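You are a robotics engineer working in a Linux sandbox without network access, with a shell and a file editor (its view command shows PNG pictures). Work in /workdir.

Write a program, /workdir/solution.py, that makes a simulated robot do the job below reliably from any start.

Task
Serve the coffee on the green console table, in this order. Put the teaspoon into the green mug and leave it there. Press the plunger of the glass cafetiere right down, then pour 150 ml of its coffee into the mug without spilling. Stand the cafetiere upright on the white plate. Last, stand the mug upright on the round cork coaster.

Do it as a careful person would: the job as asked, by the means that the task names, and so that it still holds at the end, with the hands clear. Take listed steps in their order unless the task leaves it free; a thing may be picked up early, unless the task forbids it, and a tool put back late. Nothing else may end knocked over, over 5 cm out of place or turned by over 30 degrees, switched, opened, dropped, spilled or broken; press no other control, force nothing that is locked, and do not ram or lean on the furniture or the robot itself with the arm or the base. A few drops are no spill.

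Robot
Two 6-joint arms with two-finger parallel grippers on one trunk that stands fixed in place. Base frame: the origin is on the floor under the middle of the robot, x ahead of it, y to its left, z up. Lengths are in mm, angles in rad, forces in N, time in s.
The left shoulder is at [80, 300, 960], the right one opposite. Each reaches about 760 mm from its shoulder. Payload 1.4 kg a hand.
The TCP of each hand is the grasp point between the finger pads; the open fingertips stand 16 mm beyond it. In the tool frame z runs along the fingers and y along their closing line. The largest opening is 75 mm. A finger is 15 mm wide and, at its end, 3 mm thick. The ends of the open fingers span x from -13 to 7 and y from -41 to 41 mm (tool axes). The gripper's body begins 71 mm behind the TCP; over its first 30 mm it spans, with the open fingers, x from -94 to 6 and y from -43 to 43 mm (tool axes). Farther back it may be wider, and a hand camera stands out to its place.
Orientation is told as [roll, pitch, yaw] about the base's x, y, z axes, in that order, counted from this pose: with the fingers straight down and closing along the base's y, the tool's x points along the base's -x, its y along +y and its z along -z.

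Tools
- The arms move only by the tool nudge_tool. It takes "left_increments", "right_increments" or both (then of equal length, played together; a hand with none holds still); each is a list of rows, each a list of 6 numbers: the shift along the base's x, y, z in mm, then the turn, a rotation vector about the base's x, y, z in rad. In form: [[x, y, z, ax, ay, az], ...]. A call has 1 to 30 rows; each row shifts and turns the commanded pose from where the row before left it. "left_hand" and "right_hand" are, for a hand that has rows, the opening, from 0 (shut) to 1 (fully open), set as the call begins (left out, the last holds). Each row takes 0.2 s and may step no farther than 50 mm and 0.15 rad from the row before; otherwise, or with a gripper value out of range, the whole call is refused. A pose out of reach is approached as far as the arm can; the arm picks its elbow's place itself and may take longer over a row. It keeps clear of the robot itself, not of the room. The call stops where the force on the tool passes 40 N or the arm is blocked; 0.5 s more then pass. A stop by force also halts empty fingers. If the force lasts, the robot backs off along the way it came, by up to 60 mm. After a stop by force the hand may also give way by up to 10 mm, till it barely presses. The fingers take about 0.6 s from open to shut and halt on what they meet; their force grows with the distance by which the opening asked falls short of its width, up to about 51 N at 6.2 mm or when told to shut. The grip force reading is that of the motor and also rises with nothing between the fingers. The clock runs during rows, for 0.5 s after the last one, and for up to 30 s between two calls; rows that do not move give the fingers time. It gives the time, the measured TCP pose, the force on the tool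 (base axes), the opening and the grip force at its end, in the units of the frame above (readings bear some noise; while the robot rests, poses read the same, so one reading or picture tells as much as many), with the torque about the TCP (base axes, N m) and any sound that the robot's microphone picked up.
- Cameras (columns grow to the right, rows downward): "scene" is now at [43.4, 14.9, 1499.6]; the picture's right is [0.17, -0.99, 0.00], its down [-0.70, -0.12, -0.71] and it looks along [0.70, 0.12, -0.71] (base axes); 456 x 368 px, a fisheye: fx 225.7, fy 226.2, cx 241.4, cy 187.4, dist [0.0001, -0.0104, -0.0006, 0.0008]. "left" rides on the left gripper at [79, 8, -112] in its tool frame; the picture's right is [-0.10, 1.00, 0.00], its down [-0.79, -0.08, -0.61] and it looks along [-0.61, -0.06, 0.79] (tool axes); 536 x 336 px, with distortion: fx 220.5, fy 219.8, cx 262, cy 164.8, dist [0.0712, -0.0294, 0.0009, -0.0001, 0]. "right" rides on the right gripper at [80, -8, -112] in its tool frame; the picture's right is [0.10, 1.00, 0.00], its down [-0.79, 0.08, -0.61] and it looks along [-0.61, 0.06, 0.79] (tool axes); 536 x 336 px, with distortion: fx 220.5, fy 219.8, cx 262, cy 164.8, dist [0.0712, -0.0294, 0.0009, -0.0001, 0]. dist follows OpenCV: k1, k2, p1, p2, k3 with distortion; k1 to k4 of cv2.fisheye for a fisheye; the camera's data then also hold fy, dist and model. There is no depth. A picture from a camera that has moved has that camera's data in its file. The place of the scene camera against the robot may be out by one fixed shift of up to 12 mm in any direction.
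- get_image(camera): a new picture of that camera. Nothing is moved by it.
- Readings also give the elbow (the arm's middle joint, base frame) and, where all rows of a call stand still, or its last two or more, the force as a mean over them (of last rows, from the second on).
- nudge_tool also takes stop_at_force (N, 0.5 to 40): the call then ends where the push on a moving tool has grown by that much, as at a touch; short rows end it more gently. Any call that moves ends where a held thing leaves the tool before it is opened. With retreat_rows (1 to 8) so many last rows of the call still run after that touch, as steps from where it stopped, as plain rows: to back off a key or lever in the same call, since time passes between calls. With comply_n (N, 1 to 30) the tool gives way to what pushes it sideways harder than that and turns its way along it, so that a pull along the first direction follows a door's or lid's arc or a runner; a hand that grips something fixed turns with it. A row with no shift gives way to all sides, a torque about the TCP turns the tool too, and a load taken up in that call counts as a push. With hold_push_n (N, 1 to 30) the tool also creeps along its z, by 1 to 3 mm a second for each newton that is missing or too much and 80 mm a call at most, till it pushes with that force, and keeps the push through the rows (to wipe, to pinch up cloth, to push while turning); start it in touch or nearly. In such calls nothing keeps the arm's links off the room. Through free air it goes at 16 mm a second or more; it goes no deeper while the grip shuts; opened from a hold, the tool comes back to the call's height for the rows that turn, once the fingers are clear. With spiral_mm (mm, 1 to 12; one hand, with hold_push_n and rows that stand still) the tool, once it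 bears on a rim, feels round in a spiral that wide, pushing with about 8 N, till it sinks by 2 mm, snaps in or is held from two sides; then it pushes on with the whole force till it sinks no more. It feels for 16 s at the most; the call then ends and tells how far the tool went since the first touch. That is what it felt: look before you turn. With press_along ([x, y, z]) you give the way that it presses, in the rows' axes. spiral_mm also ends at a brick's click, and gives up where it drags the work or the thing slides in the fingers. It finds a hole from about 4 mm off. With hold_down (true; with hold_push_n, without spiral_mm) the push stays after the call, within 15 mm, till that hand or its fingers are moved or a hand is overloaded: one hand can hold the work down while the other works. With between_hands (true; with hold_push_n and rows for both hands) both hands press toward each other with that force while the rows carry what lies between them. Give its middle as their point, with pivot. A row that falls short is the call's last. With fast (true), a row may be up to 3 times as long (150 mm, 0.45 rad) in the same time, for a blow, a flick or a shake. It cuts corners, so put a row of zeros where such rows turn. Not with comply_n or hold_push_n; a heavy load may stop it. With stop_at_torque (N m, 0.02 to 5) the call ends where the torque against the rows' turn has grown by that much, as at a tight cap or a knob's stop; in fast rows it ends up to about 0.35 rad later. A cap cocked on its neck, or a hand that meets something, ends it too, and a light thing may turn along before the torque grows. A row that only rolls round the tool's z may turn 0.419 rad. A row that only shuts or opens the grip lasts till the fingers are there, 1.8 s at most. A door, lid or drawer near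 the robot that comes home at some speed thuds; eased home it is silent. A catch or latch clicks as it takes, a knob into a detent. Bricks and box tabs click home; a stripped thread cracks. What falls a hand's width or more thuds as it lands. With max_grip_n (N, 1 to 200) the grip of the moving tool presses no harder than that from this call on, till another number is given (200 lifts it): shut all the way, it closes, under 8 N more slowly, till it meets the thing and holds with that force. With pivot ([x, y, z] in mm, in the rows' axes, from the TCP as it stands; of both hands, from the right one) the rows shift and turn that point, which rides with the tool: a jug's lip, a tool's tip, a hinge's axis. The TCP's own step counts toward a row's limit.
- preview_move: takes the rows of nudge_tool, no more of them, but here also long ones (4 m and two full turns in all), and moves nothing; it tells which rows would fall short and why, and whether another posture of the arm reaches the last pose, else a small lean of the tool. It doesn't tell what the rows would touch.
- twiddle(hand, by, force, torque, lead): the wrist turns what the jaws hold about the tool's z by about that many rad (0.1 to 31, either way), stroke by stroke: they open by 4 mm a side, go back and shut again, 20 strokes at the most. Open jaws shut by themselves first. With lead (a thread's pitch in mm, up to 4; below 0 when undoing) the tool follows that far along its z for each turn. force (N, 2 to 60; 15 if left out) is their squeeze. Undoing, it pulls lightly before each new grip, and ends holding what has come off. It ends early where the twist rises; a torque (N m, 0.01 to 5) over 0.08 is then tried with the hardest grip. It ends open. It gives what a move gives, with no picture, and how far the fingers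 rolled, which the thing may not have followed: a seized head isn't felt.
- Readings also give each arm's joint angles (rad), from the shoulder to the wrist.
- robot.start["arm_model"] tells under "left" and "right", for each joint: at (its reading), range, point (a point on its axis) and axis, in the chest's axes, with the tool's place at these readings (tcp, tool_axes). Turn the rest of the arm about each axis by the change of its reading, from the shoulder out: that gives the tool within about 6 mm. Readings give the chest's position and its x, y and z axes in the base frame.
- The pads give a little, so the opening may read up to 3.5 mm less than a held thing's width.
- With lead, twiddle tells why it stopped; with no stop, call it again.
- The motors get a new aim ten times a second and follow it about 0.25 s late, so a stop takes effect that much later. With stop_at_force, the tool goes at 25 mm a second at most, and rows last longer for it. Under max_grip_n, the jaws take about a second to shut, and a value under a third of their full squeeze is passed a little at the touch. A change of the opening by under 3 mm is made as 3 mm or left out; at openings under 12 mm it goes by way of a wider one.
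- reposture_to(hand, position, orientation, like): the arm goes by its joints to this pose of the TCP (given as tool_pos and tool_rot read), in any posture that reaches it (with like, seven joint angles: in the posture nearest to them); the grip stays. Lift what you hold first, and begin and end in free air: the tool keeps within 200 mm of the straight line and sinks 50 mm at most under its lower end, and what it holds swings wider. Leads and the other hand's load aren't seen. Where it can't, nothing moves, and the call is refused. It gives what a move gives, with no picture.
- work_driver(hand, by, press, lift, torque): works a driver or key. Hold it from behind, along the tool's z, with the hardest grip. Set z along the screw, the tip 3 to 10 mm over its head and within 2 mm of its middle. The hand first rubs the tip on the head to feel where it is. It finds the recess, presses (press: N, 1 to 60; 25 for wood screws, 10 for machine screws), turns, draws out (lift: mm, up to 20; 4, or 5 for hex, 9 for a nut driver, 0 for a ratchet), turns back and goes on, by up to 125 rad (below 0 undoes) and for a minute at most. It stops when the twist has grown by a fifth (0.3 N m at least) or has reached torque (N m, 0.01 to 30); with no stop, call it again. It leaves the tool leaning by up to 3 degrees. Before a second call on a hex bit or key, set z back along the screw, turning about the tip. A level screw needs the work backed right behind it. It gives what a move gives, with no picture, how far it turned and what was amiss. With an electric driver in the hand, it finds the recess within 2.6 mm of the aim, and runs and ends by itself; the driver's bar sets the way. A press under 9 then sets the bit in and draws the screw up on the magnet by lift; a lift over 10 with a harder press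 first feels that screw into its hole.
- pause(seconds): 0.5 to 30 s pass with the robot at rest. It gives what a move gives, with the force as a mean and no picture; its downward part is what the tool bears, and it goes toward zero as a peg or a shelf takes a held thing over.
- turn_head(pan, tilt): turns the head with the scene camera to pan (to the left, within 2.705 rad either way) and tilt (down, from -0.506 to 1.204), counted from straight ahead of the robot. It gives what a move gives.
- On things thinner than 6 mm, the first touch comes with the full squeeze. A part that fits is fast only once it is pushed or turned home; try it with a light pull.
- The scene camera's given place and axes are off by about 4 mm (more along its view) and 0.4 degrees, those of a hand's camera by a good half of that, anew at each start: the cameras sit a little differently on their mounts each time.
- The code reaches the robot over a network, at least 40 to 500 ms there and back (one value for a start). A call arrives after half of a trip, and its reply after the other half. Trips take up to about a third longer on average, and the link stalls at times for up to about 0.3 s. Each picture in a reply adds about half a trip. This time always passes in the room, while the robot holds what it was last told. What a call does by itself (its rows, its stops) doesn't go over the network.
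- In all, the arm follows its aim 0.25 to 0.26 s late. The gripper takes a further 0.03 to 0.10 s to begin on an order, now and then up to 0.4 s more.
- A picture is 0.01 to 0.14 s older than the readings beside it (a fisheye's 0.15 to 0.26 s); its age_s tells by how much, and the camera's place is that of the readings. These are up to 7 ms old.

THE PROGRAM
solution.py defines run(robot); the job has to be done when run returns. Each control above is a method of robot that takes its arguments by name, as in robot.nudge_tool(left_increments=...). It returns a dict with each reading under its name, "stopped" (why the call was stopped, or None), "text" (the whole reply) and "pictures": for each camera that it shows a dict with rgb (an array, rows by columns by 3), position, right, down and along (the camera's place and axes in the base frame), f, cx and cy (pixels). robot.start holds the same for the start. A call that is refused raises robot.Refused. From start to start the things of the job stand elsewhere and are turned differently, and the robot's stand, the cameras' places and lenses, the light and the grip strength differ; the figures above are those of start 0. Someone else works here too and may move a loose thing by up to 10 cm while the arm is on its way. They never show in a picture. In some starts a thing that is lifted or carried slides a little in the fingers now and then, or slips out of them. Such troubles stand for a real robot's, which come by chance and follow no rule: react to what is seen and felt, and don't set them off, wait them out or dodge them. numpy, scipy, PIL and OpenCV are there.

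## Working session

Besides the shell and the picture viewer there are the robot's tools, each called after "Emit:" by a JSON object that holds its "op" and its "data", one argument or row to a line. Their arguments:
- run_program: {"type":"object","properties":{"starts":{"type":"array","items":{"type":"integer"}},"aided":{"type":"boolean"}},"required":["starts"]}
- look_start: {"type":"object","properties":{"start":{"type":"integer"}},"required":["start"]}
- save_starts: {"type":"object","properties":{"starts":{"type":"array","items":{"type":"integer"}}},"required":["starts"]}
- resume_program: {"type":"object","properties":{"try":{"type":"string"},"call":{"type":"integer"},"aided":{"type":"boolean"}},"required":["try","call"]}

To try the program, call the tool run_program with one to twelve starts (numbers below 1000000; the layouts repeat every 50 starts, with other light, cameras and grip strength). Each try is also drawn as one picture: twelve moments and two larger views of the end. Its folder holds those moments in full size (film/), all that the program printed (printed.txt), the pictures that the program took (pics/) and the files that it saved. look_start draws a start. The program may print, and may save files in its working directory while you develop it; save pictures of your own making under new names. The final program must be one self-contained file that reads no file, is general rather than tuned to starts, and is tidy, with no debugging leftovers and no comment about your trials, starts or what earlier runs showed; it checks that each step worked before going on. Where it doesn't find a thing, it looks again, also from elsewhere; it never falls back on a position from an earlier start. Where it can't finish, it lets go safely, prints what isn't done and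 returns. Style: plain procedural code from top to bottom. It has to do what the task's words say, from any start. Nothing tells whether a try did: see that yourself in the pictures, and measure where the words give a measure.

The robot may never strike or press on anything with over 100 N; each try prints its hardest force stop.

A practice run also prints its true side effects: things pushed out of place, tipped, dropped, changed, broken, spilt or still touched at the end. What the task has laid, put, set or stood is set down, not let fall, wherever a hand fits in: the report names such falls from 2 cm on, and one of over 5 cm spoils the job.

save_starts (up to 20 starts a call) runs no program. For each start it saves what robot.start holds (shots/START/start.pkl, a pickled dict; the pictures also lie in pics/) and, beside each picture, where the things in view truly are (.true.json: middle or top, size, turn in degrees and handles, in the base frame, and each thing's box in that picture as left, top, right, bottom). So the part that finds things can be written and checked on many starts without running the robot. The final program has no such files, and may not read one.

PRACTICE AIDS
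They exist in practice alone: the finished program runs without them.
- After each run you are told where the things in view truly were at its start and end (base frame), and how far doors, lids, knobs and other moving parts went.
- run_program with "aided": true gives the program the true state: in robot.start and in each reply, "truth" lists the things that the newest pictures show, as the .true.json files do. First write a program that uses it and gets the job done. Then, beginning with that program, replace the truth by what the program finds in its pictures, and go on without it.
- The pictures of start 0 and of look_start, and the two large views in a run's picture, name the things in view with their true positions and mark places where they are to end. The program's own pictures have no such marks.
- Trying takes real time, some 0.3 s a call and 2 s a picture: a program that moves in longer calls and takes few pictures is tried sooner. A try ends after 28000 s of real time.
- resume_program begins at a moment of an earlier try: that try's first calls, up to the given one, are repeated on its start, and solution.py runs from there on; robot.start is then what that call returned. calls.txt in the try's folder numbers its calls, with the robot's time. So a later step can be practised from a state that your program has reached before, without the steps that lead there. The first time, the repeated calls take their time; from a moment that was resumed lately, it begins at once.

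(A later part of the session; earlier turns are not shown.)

```bash
cd /workdir; cat common.py vis0.py mont.py tab.py
```

```text
import json,pickle,numpy as np,cv2
def load(s):
    st=pickle.load(open(f'shots/{s}/start.pkl','rb'))
    T={}
    for c in ['scene','left','right']:
        for t in json.load(open(f'shots/{s}/pics/000_{c}.true.json'))['things']:
            T.setdefault(t['name'],t)
    return st,T
def project(cam,P):
    P=np.atleast_2d(np.asarray(P,float))-np.asarray(cam['position'])
    x=P@np.asarray(cam['right']);y=P@np.asarray(cam['down']);z=P@np.asarray(cam['along'])
    k=cam['dist']
    if cam['model']=='fisheye':
        r=np.hypot(x,y)+1e-9;th=np.arctan2(r,z);t2=th*th
        s=th*(1+t2*(k[0]+t2*(k[1]+t2*(k[2]+t2*k[3]))))/r
        u,v=x*s,y*s
    else:
        z=np.maximum(z,1e-3);x=x/z;y=y/z;r2=x*x+y*y
        s=1+r2*(k[0]+r2*(k[1]+r2*k[4]))
        u=x*s+2*k[2]*x*y+k[3]*(r2+2*x*x);v=y*s+k[2]*(r2+2*y*y)+2*k[3]*x*y
    return np.stack([cam['cx']+cam['f']*u,cam['cy']+cam['fy']*v],-1)
def topview(cam,z=912,x=(300,850),y=(-700,550),res=2):
    X,Y=np.meshgrid(np.arange(x[1],x[0],-res),np.arange(y[1],y[0],-res),indexing='ij')
    uv=project(cam,np.stack([X.ravel(),Y.ravel(),X.ravel()*0+z],1)).astype('f4')
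    return cv2.remap(cam['rgb'],uv[:,0].reshape(X.shape),uv[:,1].reshape(X.shape),cv2.INTER_CUBIC)
def pic(path):
    c=json.load(open(path[:-4]+'.json'));c={k:(np.array(v) if isinstance(v,list) else v) for k,v in c.items()}
    c['rgb']=cv2.imread(path)[:,:,::-1].copy();return c
def planeview(cam,O,U,V,ur,vr,res=0.5,grid=20,gain=1):
    a,b=np.meshgrid(np.arange(ur[0],ur[1],res),np.arange(vr[1],vr[0],-res))
    uv=project(cam,np.array(O)+a.reshape(-1,1)*U+b.reshape(-1,1)*V).astype('f4')
    im=cv2.remap(cam['rgb'],uv[:,0].reshape(a.shape),uv[:,1].reshape(a.shape),cv2.INTER_CUBIC)[:,:,::-1]
    im=(255*(im/255.)**(1/gain)).astype('u1').copy()
    if grid:
      for u in range(int(np.ceil(ur[0]/grid))*grid,ur[1],grid):
        x=int((u-ur[0])/res);cv2.putText(im,str(u),(x-10,12),0,0.35,(0,255,255),1)
        for v in range(int(np.ceil(vr[0]/grid))*grid,vr[1],grid):
            y=int((vr[1]-v)/res);cv2.circle(im,(x,y),1,(0,255,0),-1);cv2.putText(im,str(v),(0,y+4),0,0.35,(0,255,255),1)
    return im
import numpy as np, cv2
from scipy.spatial.transform import Rotation as Rot
UP=np.array([0,0,1.])
def unit(v): return v/(np.linalg.norm(v,axis=-1,keepdims=True)+1e-9)
def ramp(x,a,b): return np.clip((x-a)/(b-a),0,1)
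def ring(a): return np.stack([np.cos(a),np.sin(a),0*a],-1)
def project(cam,P):
    x,y,z=np.moveaxis((P-cam['position'])@np.array([cam['right'],cam['down'],cam['along']]).T,-1,0)
    k=cam['dist']
    if cam['model']=='fisheye':
        r=np.hypot(x,y)+1e-9;th=np.arctan2(r,z);t2=th*th
        s=th*(1+t2*(k[0]+t2*(k[1]+t2*(k[2]+t2*k[3]))))/r
        u,v=x*s,y*s
    else:
        z=np.maximum(z,1.0);x=x/z;y=y/z;r2=np.minimum(x*x+y*y,2.4)
        s=1+r2*(k[0]+r2*(k[1]+r2*k[4]))
        u=x*s+2*k[2]*x*y*(r2<2.4)+k[3]*3*r2*0;v=y*s+k[2]*(r2+2*np.minimum(y*y,2.4))
    return np.stack([cam['cx']+cam['f']*u,cam['cy']+cam['fy']*v],-1)
def sample(im,uv,border=np.nan):
    sh=uv.shape[:-1];m=np.clip(uv.reshape(-1,uv.shape[-2],2),-9,2000).astype('f4')
    return cv2.remap(im,m,None,cv2.INTER_LINEAR,borderMode=cv2.BORDER_CONSTANT,borderValue=border).reshape(sh+im.shape[2:])
def hand_mask(cam,p,R,gap):
    m=np.zeros(cam['rgb'].shape[:2],'u1');g=gap/2
    parts=[[(x,y,z) for x in(8,-94) for y in(-50,50) for z in(-66,-100)]]
    for s in(-1,1):
        parts.append([(7,s*g,16),(7,s*(g+4),16),(-6,s*g,16),(-6,s*(g+4),16),(8,s*g,-70),(8,s*(g+20),-38),(8,s*(g+34),-60),(-90,s*g,-52),(-90,s*(g+30),-60),(-40,s*(g+34),-75)])
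        parts.append([(8,s*(g+34),-60),(8,s*(g+34),-72),(-20,s*(g+34),-72),(8,s*(g-42),-60),(8,s*(g-42),-72)])
    for q in parts:
        cv2.fillConvexPoly(m,cv2.convexHull(project(cam,p+np.array(q,float)@R.T).astype('i4')),1)
    return cv2.dilate(m,np.ones((11,11),'u1'))>0
def shades(cam,mask=None):
    im=cv2.GaussianBlur(cam['rgb'].astype('f4'),(0,0),.7)
    R,G,B=im[...,0],im[...,1],im[...,2]
    rg=(R-G)/(R+G+10);gb=(G-B)/(G+B+10)
    wood=(rg>.22)&(rg<.4)&(gb>.12)
    ref=np.percentile(R[wood],60) if wood.sum()>500 else 100.
    S=dict(green=ramp(gb-rg,.06,.32),wood=ramp(rg,.06,.26),white=ramp(B/ref,.4,1.7),
           dark=ramp(R/ref,1.0,.4)*ramp(rg,.26,.1),cork=ramp(G/ref,.6,1.05)*ramp(gb,.06,.14),black=ramp(R/ref,1.3,.3))
    S['steel']=1-S['wood']
    if mask is not None:
        for v in S.values(): v[mask]=np.nan
    return S
def tube(C,r,eye,shade):
    T=unit(np.gradient(C,axis=0));V=eye-C;W=V-T*np.sum(V*T,1,keepdims=True)
    r=np.reshape(r,(-1,1));s=np.clip(r/np.linalg.norm(W,axis=1,keepdims=True),0,.95)
    out=[]
    for side in(-1,1):
        D=side*unit(np.cross(T,V))*np.sqrt(1-s*s)+unit(W)*s
        P=C+r*D
        out.append((P,unit(np.gradient(P,axis=0)),D,shade))
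    return out
def arc(r,z,a0,a1,n,shade,D=None):
    a=np.linspace(a0,a1,n);E=ring(a)
    return [(r*E+z*UP,ring(a+np.pi/2),E if D is None else D+0*E,shade)]
def ball(C,r,eye,shade):
    V=unit(eye-C);A=unit(np.cross(V,[.1,.2,1.]));E=ring(np.linspace(0,2*np.pi,16,endpoint=False))@np.array([A,np.cross(V,A),V])
    return [(C+r*E,np.cross(V,E),E,shade)]
def curve(pts,n):
    pts=np.array(pts,float);d=np.r_[0,np.cumsum(np.linalg.norm(np.diff(pts,axis=0),axis=1))];t=np.linspace(0,d[-1],n)
    return np.stack([np.interp(t,d,c) for c in pts.T],1)
def flat(pts,n):
    c=curve(pts,n);return np.stack([c[:,0],0*c[:,0],c[:,1]],1)
MUG=[(33,3),(38,15),(41,35),(42.5,60),(43,98)]
MUGH=[(46,86),(60,89),(73,84),(79,70),(77,52),(66,35),(46,25)]
CAFH=[(52,140),(78,142),(90,138),(97,126),(97,52),(93,44),(52,32)]
def mug(eye):
    a=np.arctan2(eye[1],eye[0]);pr=curve(MUG,12)
    return tube(pr[:,1:]*UP,pr[:,0],eye,'green')+arc(41,100,a-1.2,a+1.2,14,'green',UP)+arc(33,1,a-1,a+1,8,'green',-UP)
def cafetiere(eye):
    return tube(flat(CAFH,24),5.5,eye,'dark')+ball(UP*327,12,eye,'black')
def plate(eye): return arc(99,19,0,6.2,40,'white')
def coaster(eye): return arc(50,3,0,6.2,24,'cork')
def place(parts,p,R): return [(p+P@R.T,T@R.T,D@R.T,s) for P,T,D,s in parts]
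def image_edges(cam,parts):
    P,T,D=[np.concatenate([q[i] for q in parts]) for i in range(3)]
    uv=project(cam,P);t=unit(project(cam,P+T*.2)-uv);n=t[:,::-1]*[1,-1]
    n=n*np.sign(np.sum((project(cam,P+D*.2)-uv)*n,1))[:,None]
    return P,uv,n,np.concatenate([[q[3]]*len(q[0]) for q in parts])
def read(S,kind,uv):
    out=np.zeros(uv.shape[:-1],'f4')
    for k in set(kind): out[kind==k]=sample(S[k],uv[kind==k])
    return out
def turned(cam,x):
    Q=Rot.from_rotvec(x[3:6]).as_matrix()
    return dict(cam,position=cam['position']+x[:3],**{k:Q@cam[k] for k in('right','down','along')})
def find_edges(S,kind,uv,n,reach):
    s=np.arange(-reach-2,reach+2.01,.5)
    v=read(S,kind,uv[:,None]+s[:,None]*n[:,None])
    g=np.nan_to_num(v[:,:-6]-v[:,6:]);s=s[3:-3]
    j=np.argmax((g*(1-.3*(s/(reach+1))**2))[:,1:-1],1)+1;i=np.arange(len(j))
    a,b,c=g[i,j-1],g[i,j],g[i,j+1]
    return s[j]+.25*np.clip((c-a)/np.maximum(2*b-a-c,1e-3),-1,1),np.clip(b,0,1)
def fit_camera(cam,S,parts_of,sig=(10,10,10,.06,.06,.06)):
    x=np.zeros(6);sig=np.array(sig)
    P,uv,n,kind=image_edges(cam,parts_of(cam['position']))
    Sb={k:cv2.GaussianBlur(S[k],(0,0),1.2) for k in set(kind)}
    g=np.radians(np.arange(-7.2,7.3,.6));best=(-1e9,0)
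    A=np.array([cam['right'],cam['down'],cam['along']])
    W=np.array([(a,b,c) for a in g for b in g for c in np.radians([-4,-2,0,2,4])])@A
    Q=Rot.from_rotvec(W).as_matrix()
    U=project(cam,cam['position']+np.einsum('ni,kij->nkj',P-cam['position'],Q))
    sc=np.nan_to_num(read(Sb,kind,U-3*n[:,None])-read(Sb,kind,U+3*n[:,None])).sum(0)
    x[3:]=W[np.argmax(sc)]
    for reach in(10,10,7,5,4,3,2,2):
        c=turned(cam,x);P,uv,n,kind=image_edges(c,parts_of(c['position']))
        d,w=find_edges(S,kind,uv,n,reach)
        J=np.stack([np.sum((project(turned(cam,x+e*sig*.01),P)-uv)*n,1)*100 for e in np.eye(6)],1)
        y=np.zeros(6)
        for it in range(5):
            ww=w**2/(1+((d-J@y)/(.3*reach))**2)**2
            y=np.linalg.solve(J.T@(J*ww[:,None])+np.eye(6),J.T@(ww*d)-x/sig)
        x=x+y*sig
    return x,np.linalg.inv(J.T@(J*ww[:,None])+np.eye(6))*np.outer(sig,sig),(uv,n,d,w)
import sys,cv2,numpy as np,glob
# mont.py out scale cols files...
out,sc,cols=sys.argv[1],float(sys.argv[2]),int(sys.argv[3])
ims=[]
for f in sys.argv[4:]:
    im=cv2.imread(f); im=cv2.resize(im,None,fx=sc,fy=sc,interpolation=cv2.INTER_CUBIC if sc>1 else cv2.INTER_AREA)
    cv2.putText(im,f.split('/')[-1][:-4],(4,16),0,0.5,(0,255,255),1); ims.append(im)
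H=max(i.shape[0] for i in ims);W=max(i.shape[1] for i in ims)
ims=[np.pad(i,((0,H-i.shape[0]),(0,W-i.shape[1]),(0,0))) for i in ims]
while len(ims)%cols: ims.append(ims[0]*0)
cv2.imwrite(out,np.vstack([np.hstack(ims[i:i+cols]) for i in range(0,len(ims),cols)]))
import json,pickle,numpy as np,sys
for s in range(50):
    try:
        st=pickle.load(open(f'shots/{s}/start.pkl','rb'))
    except: continue
    T={}
    for c in ['scene','left','right']:
        for t in json.load(open(f'shots/{s}/pics/000_{c}.true.json'))['things']:
            T.setdefault(t['name'],t)
    def f(n):
        t=T.get(n)
        if not t: return n+':-'
        return '%s %s y%d'%(n[:5],[int(a) for a in t['centre']],t.get('yaw',0))
    print(s,' | '.join(f(n) for n in ['teaspoon','green mug','cafetiere','side plate','coaster']), T.get('cafetiere plunger',{}).get('handles'))
    if len(sys.argv)>1:
        print('     ',[ (n,T[n].get('size')) for n in ['teaspoon','green mug','cafetiere','side plate','coaster'] if n in T], st['left_tool_pos'],st['right_tool_pos'],st['head pan, tilt'], [n for n in T if n not in ['teaspoon','green mug','cafetiere','side plate','coaster'] and 'drawer' not in n])
```

```bash
cd /workdir; python mont.py v/a.png 2 2 shots/0/pics/000_scene.png shots/7/pics/000_scene.png shots/22/pics/000_scene.png shots/41/pics/000_scene.png; python tab.py | cut -c1-190; ls runs
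```

```text
0 teasp [416, 47, 919] y84 | green [620, 174, 962] y-12 | cafet [586, -56, 996] y-86 | side  [484, -310, 922] y-84 | coast [450, 291, 915] y-129 [[584.0, -28.0, 1239.0]]
1 teasp [443, 44, 919] y-87 | green [586, 8, 962] y-5 | cafet [552, -136, 996] y-19 | side  [488, -342, 922] y-163 | coast [537, 172, 915] y107 [[526.0, -127.0, 1239.0]]
2 teasp [491, -104, 919] y48 | green [565, 100, 962] y-109 | cafet [640, -85, 996] y67 | side  [534, -325, 922] y-169 | coast [633, 302, 915] y63 [[629.0, -110.0, 1239.0]]
3 teasp [465, 107, 919] y92 | green [620, 68, 962] y-135 | cafet [605, -98, 996] y-16 | side  [560, -300, 922] y-180 | coast [616, 339, 915] y-7 [[578.0, -90.0, 1239.0]]
4 teasp [462, 20, 919] y-97 | green [573, 134, 962] y-97 | cafet [578, -17, 996] y-5 | side  [560, -200, 922] y-180 | coast [592, 299, 915] y-95 [[550.0, -14.0, 1239.0]]
5 teasp [468, 55, 919] y102 | green [652, 164, 962] y11 | cafet [592, -34, 996] y12 | side  [533, -320, 922] y110 | coast [594, 305, 915] y-52 [[565.0, -40.0, 1239.0]]
6 teasp [417, 50, 919] y104 | green [565, 65, 962] y-6 | cafet [554, -84, 996] y-47 | side  [510, -289, 922] y-175 | coast [578, 225, 915] y16 [[535.0, -64.0, 1239.0]]
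7 teasp [504, 94, 919] y-117 | green [657, 105, 962] y-15 | cafet [541, -61, 996] y-15 | side  [532, -294, 922] y95 | coast [666, 297, 915] y86 [[514.0, -54.0, 1239.0]]
8 teasp [432, 249, 919] y102 | green [597, 184, 962] y-21 | cafet [553, 28, 996] y88 | side  [490, -263, 922] y79 | coast [460, 424, 915] y-33 [[552.0, 0.0, 1239.0]]
9 teasp [422, 114, 919] y75 | green [613, 165, 962] y-93 | cafet [609, -86, 996] y-82 | side  [504, -344, 922] y1 | coast [569, 314, 915] y24 [[605.0, -59.0, 1239.0]]
10 teasp [395, 107, 919] y-180 | green [545, 106, 962] y63 | cafet [406, -57, 996] y-173 | side  [415, -339, 922] y-90 | coast [426, 343, 915] y-6 [[434.0, -54.0, 1239.0]]
11 teasp [434, 69, 919] y-62 | green [609, 84, 962] y-16 | cafet [583, -104, 996] y-131 | side  [492, -344, 922] y12 | coast [450, 291, 915] y-9 [[601.0, -83.0, 1239.0]]
12 teasp [422, -15, 919] y-87 | green [540, 64, 962] y115 | cafet [556, -111, 996] y-4 | side  [510, -300, 922] y-180 | coast [526, 326, 915] y-69 [[528.0, -109.0, 1239.0]]
13 teasp [438, 13, 919] y-57 | green [618, 124, 962] y-175 | cafet [588, -159, 996] y-127 | side  [481, -380, 922] y-170 | coast [507, 291, 915] y-60 [[605.0, -137.0, 1239.0]]
14 teasp [480, 30, 919] y-90 | green [595, 57, 962] y154 | cafet [643, -98, 996] y172 | side  [549, -342, 922] y-177 | coast [603, 272, 915] y-27 [[670.0, -102.0, 1239.0]]
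15 teasp [414, 142, 919] y-81 | green [546, 78, 962] y94 | cafet [591, -66, 996] y-164 | side  [465, -255, 922] y89 | coast [599, 255, 915] y-176 [[618.0, -58.0, 1239.0]]
16 teasp [476, 57, 919] y-93 | green [612, 97, 962] y-111 | cafet [555, -103, 996] y-11 | side  [536, -376, 922] y94 | coast [553, 246, 915] y-99 [[528.0, -98.0, 1239.0]]
17 teasp [468, 68, 919] y83 | green [619, 97, 962] y148 | cafet [561, -74, 996] y-170 | side  [554, -293, 922] y82 | coast [533, 296, 915] y51 [[588.0, -69.0, 1239.0]]
18 teasp [430, 80, 919] y-90 | green [517, 129, 962] y73 | cafet [590, -53, 996] y27 | side  [470, -277, 922] y-88 | coast [515, 285, 915] y172 [[565.0, -66.0, 1239.0]]
19 teasp [468, 17, 919] y-85 | green [579, 86, 962] y-172 | cafet [623, -87, 996] y-44 | side  [539, -324, 922] y-113 | coast [497, 289, 915] y-130 [[603.0, -68.0, 1239.0]]
20 teasp [459, 59, 919] y-96 | green [640, 141, 962] y53 | cafet [544, -35, 996] y93 | side  [539, -238, 922] y-178 | coast [522, 289, 915] y-173 [[546.0, -63.0, 1239.0]]
21 teasp [491, 168, 919] y87 | green [576, 114, 962] y-97 | cafet [657, -17, 996] y0 | side  [542, -344, 922] y-99 | coast [520, 378, 915] y175 [[629.0, -17.0, 1239.0]]
22 teasp [430, 80, 919] y-90 | green [638, 123, 962] y81 | cafet [564, -85, 996] y6 | side  [502, -282, 922] y-99 | coast [469, 385, 915] y-95 [[536.0, -88.0, 1239.0]]
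23 teasp [501, 162, 919] y84 | green [671, 191, 962] y8 | cafet [620, 21, 996] y-53 | side  [550, -305, 922] y169 | coast [507, 414, 915] y-31 [[603.0, 43.0, 1239.0]]
24 teasp [494, 4, 919] y79 | green [640, 75, 962] y-99 | cafet [638, -71, 996] y0 | side  [531, -318, 922] y-77 | coast [636, 333, 915] y18 [[610.0, -71.0, 1239.0]]
25 teasp [485, -8, 919] y61 | green [662, 74, 962] y3 | cafet [640, -70, 996] y-76 | side  [565, -312, 922] y1 | coast [602, 264, 915] y-161 [[633.0, -43.0, 1239.0]]
26 teasp [431, 72, 919] y-77 | green [568, 173, 962] y50 | cafet [570, -18, 996] y-30 | side  [501, -345, 922] y94 | coast [547, 360, 915] y-22 [[546.0, -4.0, 1239.0]]
27 teasp [380, 216, 919] y-109 | green [522, 137, 962] y-48 | cafet [470, -28, 996] y-90 | side  [442, -253, 922] y-92 | coast [521, 341, 915] y-173 [[470.0, 0.0, 1239.0]]
28 teasp [418, 149, 919] y81 | green [537, 46, 962] y46 | cafet [579, -121, 996] y-18 | side  [496, -393, 922] y-169 | coast [576, 256, 915] y-44 [[553.0, -112.0, 1239.0]]
29 teasp [480, 130, 919] y-90 | green [584, 138, 962] y-139 | cafet [570, -28, 996] y-90 | side  [530, -221, 922] y3 | coast [625, 387, 915] y-121 [[570.0, 0.0, 1239.0]]
30 teasp [474, 138, 919] y114 | green [629, 141, 962] y97 | cafet [504, -61, 996] y12 | side  [543, -263, 922] y74 | coast [484, 311, 915] y-179 [[477.0, -67.0, 1239.0]]
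31 teasp [493, 129, 919] y-91 | green [609, 107, 962] y-168 | cafet [504, -78, 996] y-173 | side  [546, -275, 922] y7 | coast [628, 390, 915] y-4 [[532.0, -75.0, 1239.0]]
32 teasp [459, 6, 919] y-95 | green [625, 56, 962] y-64 | cafet [588, -109, 996] y89 | side  [551, -359, 922] y-177 | coast [622, 245, 915] y-39 [[587.0, -137.0, 1239.0]]
33 teasp [422, 90, 919] y-79 | green [549, 45, 962] y-143 | cafet [548, -156, 996] y-127 | side  [501, -371, 922] y-169 | coast [490, 329, 915] y-120 [[565.0, -134.0, 1239.0]]
34 teasp [465, 106, 919] y-97 | green [573, 152, 962] y-171 | cafet [632, -3, 996] y17 | side  [542, -269, 922] y175 | coast [559, 365, 915] y78 [[605.0, -11.0, 1239.0]]
35 teasp [450, 109, 919] y68 | green [602, 139, 962] y-78 | cafet [517, -67, 996] y-7 | side  [482, -289, 922] y11 | coast [439, 289, 915] y165 [[489.0, -64.0, 1239.0]]
36 teasp [409, 81, 919] y84 | green [539, 129, 962] y-97 | cafet [538, -42, 996] y107 | side  [492, -326, 922] y15 | coast [559, 371, 915] y-130 [[546.0, -68.0, 1239.0]]
37 teasp [435, 230, 919] y68 | green [562, 143, 962] y125 | cafet [520, -28, 996] y-90 | side  [482, -262, 922] y-99 | coast [596, 361, 915] y156 [[520.0, 0.0, 1239.0]]
38 teasp [465, 92, 919] y-85 | green [580, 110, 962] y-74 | cafet [633, -32, 996] y-4 | side  [534, -335, 922] y-108 | coast [631, 319, 915] y-171 [[605.0, -30.0, 1239.0]]
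39 teasp [423, 153, 919] y86 | green [612, 109, 962] y2 | cafet [558, -34, 996] y28 | side  [480, -312, 922] y162 | coast [554, 355, 915] y6 [[534.0, -47.0, 1239.0]]
40 teasp [456, 200, 919] y-96 | green [570, 220, 962] y0 | cafet [598, 81, 996] y-141 | side  [510, -150, 922] y-180 | coast [627, 350, 915] y-16 [[620.0, 98.0, 1239.0]]
41 teasp [460, 43, 919] y-10 | green [633, 134, 962] y83 | cafet [609, -58, 996] y97 | side  [490, -283, 922] y6 | coast [494, 322, 915] y145 [[612.0, -86.0, 1239.0]]
42 teasp [431, 143, 919] y-98 | green [612, 90, 962] y-120 | cafet [531, -100, 996] y164 | side  [468, -285, 922] y-86 | coast [585, 346, 915] y21 [[558.0, -107.0, 1239.0]]
43 teasp [599, 56, 919] y13 | green [539, 183, 962] y81 | cafet [512, -116, 996] y-134 | side  [528, -365, 922] y-92 | coast [706, 266, 915] y167 [[531.0, -96.0, 1239.0]]
44 teasp [542, 177, 919] y17 | green [685, 141, 962] y-87 | cafet [570, -28, 996] y-90 | side  [531, -302, 922] y-75 | coast [533, 299, 915] y56 [[570.0, 0.0, 1239.0]]
45 teasp [475, 111, 919] y74 | green [657, 144, 962] y67 | cafet [629, -52, 996] y-156 | side  [560, -250, 922] y-180 | coast [628, 392, 915] y125 [[654.0, -41.0, 1239.0]]
46 teasp [446, 179, 919] y158 | green [596, 146, 962] y-113 | cafet [594, -62, 996] y117 | side  [492, -299, 922] y17 | coast [559, 372, 915] y94 [[607.0, -87.0, 1239.0]]
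47 teasp [417, 62, 919] y-100 | green [586, 173, 962] y93 | cafet [564, -29, 996] y-156 | side  [465, -284, 922] y-2 | coast [591, 315, 915] y17 [[589.0, -18.0, 1239.0]]
48 teasp [416, 18, 919] y75 | green [545, 39, 962] y-6 | cafet [588, -114, 996] y-6 | side  [483, -319, 922] y-12 | coast [622, 274, 915] y-168 [[560.0, -111.0, 1239.0]]
49 teasp [429, 38, 919] y91 | green [626, 104, 962] y-178 | cafet [566, -43, 996] y116 | side  [472, -259, 922] y175 | coast [478, 352, 915] y-44 [[578.0, -68.0, 1239.0]]
002_start1
005_start0
006_start0
007_start11
008_start0
008_start11
008_start22
009_start0
010_start0
011_start0
012_start0
013_start0
014_start0
015_start0
016_start0
017_start0
018_start22
019_start0
```

View /workdir/v/a.png

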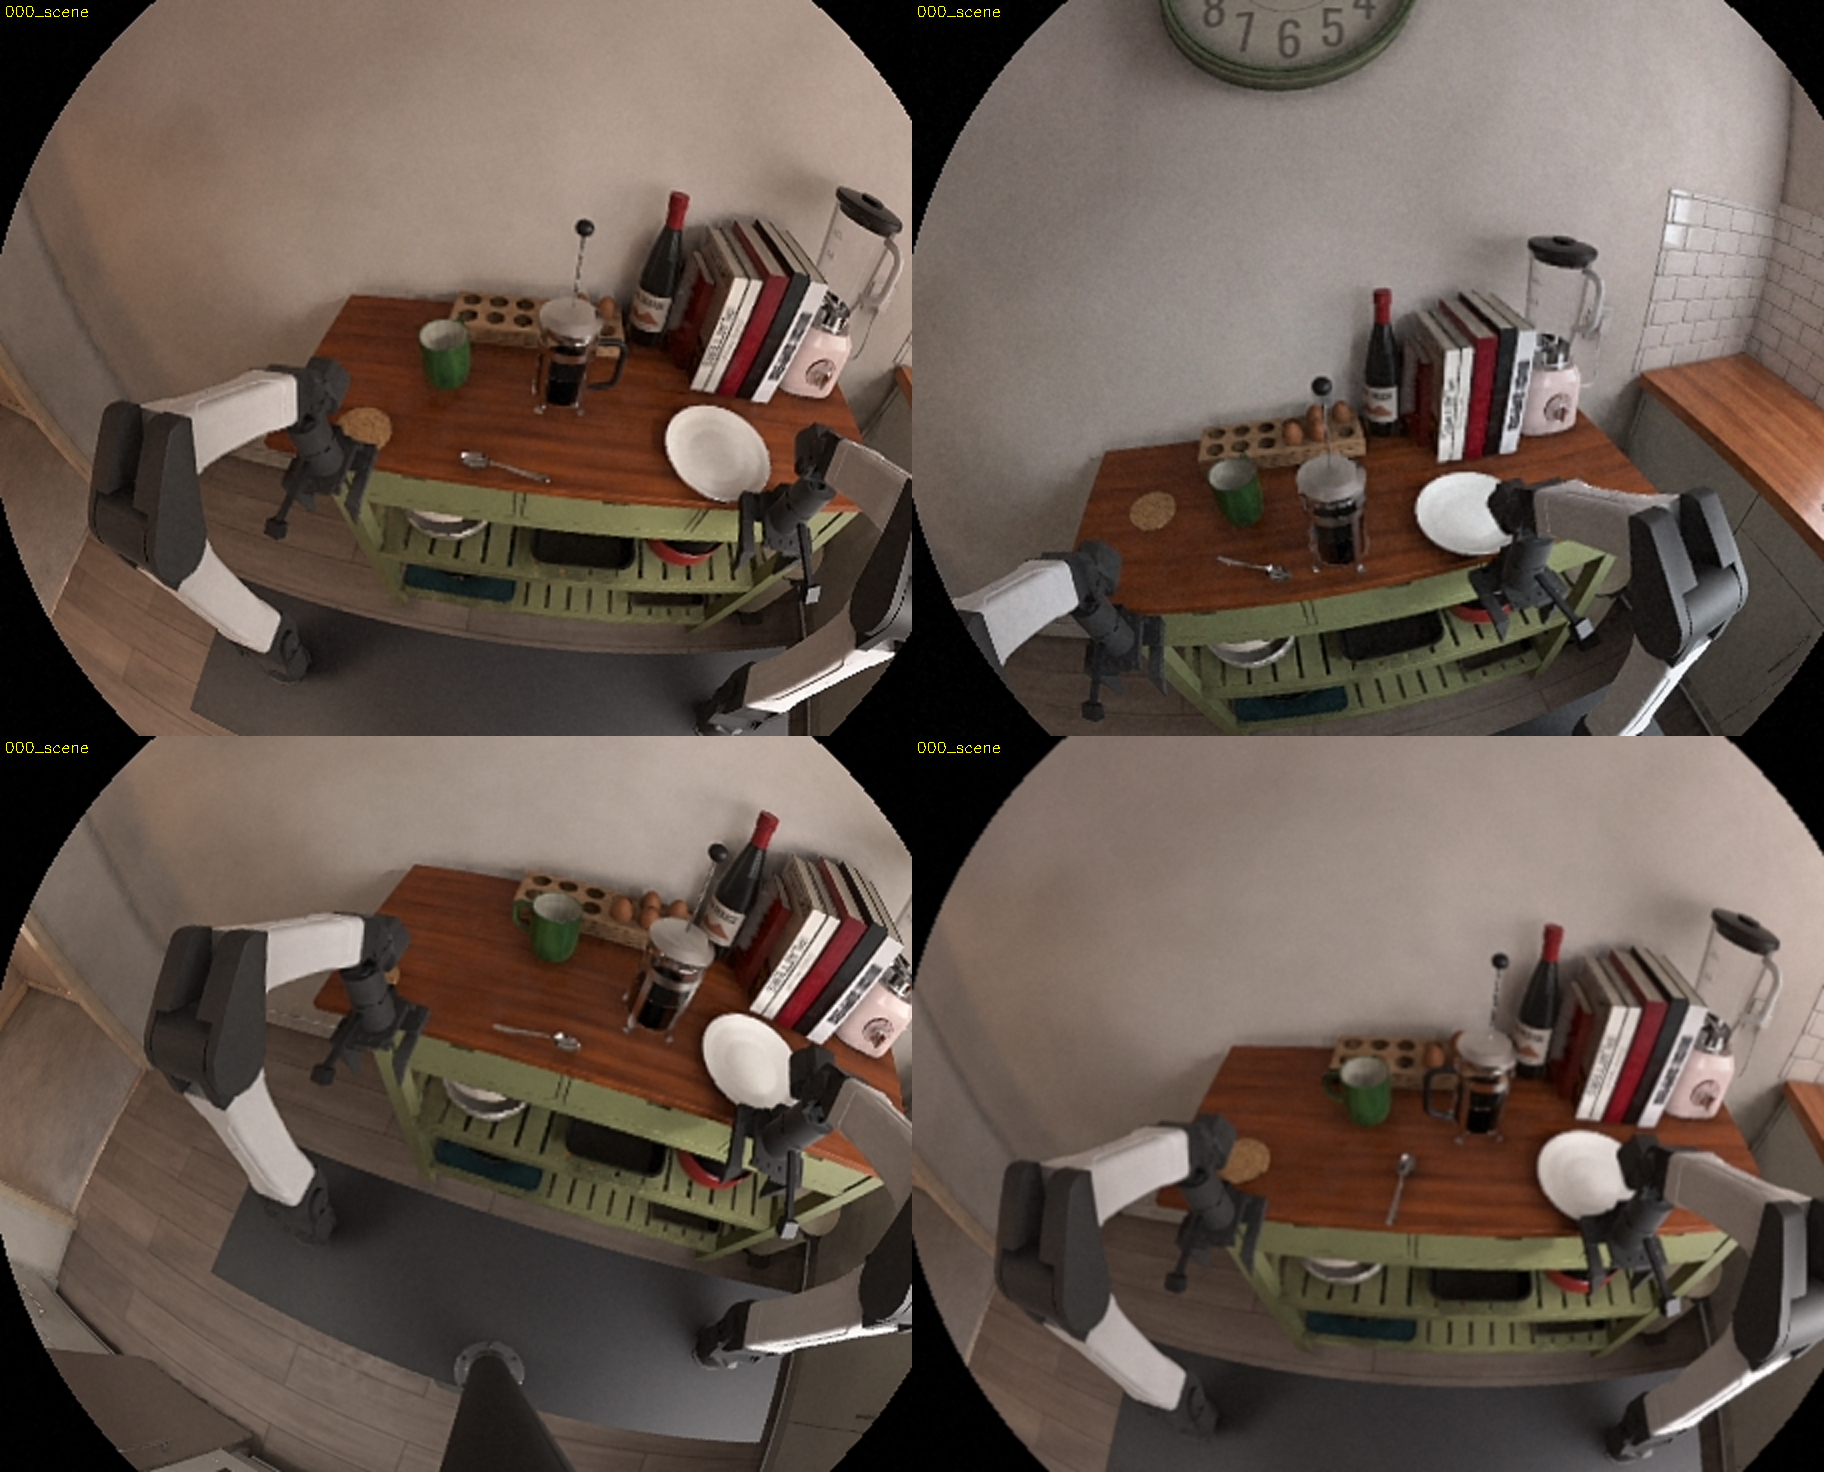

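```bash
cd /workdir; ls runs/008_start11/pics runs/019_start0/pics runs/018_start22/pics | grep png | tr '\n' ' '; python mont.py v/a.png 1.1 3 $(ls runs/008_start11/pics/*left.png runs/008_start11/pics/*right.png | head -12)
```

```text
000_left.png 000_right.png 000_scene.png 009_scene.png 013_left.png 017_left.png 021_left.png 025_left.png 029_left.png 033_left.png 037_left.png 041_left.png 045_left.png 049_left.png 053_left.png 057_left.png 060_left.png 065_left.png 069_left.png 072_left.png 076_left.png 080_left.png 084_left.png 087_left.png 091_left.png 094_left.png 100_right.png 104_right.png 108_right.png 111_right.png 115_right.png 119_right.png 122_right.png 126_right.png 129_right.png 133_right.png 136_right.png 140_right.png 143_right.png 146_right.png 150_right.png 153_right.png 157_right.png 160_right.png 163_right.png 167_right.png 170_right.png 173_right.png 000_left.png 000_right.png 000_scene.png 024_scene.png 027_right.png 031_right.png 034_right.png 038_right.png 041_scene.png 045_right.png 049_right.png 052_right.png 057_right.png 060_right.png 064_right.png 000_left.png 000_right.png 000_scene.png 004_left.png 010_left.png 038_right.png 044_right.png 048_right.png 060_left.png 061_scene.png 062_right.png 065_left.png 069_left.png 072_left.png 076_left.png 079_left.png 083_left.png 086_left.png 090_left.png 093_left.png 097_left.png 100_left.png 104_left.png 105_scene.png 106_right.png 108_left.png 
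```

View /workdir/v/a.png

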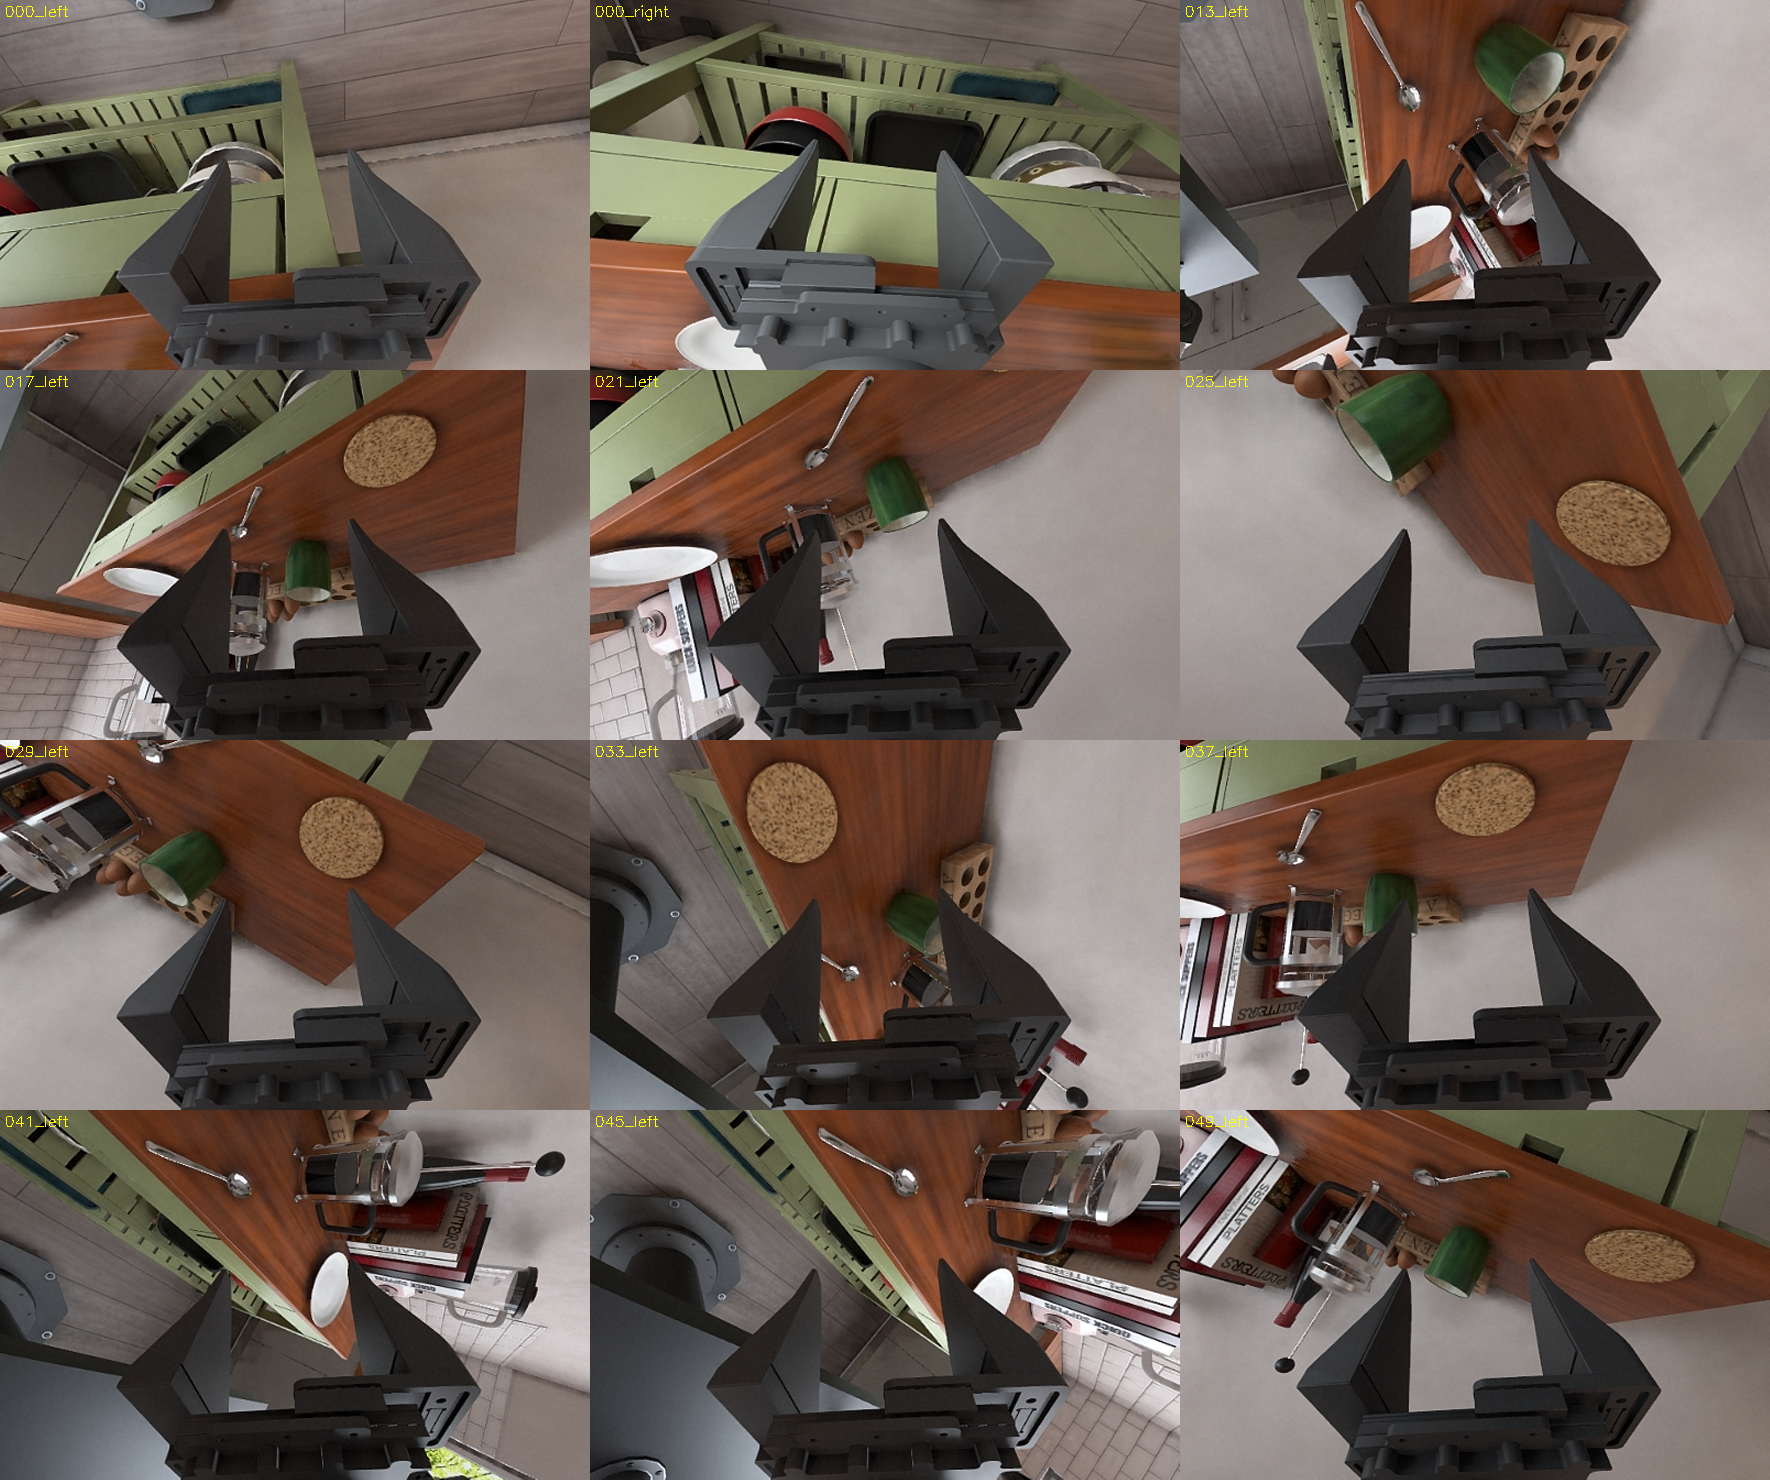

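```bash
cd /workdir; python mont.py v/a.png 1.15 3 runs/018_start22/pics/0{27,31,34,38,45,49}_right.png runs/019_start0/pics/{004_left,010_left,038_right,044_right,048_right,104_left}.png
```

```text
(no output)
```

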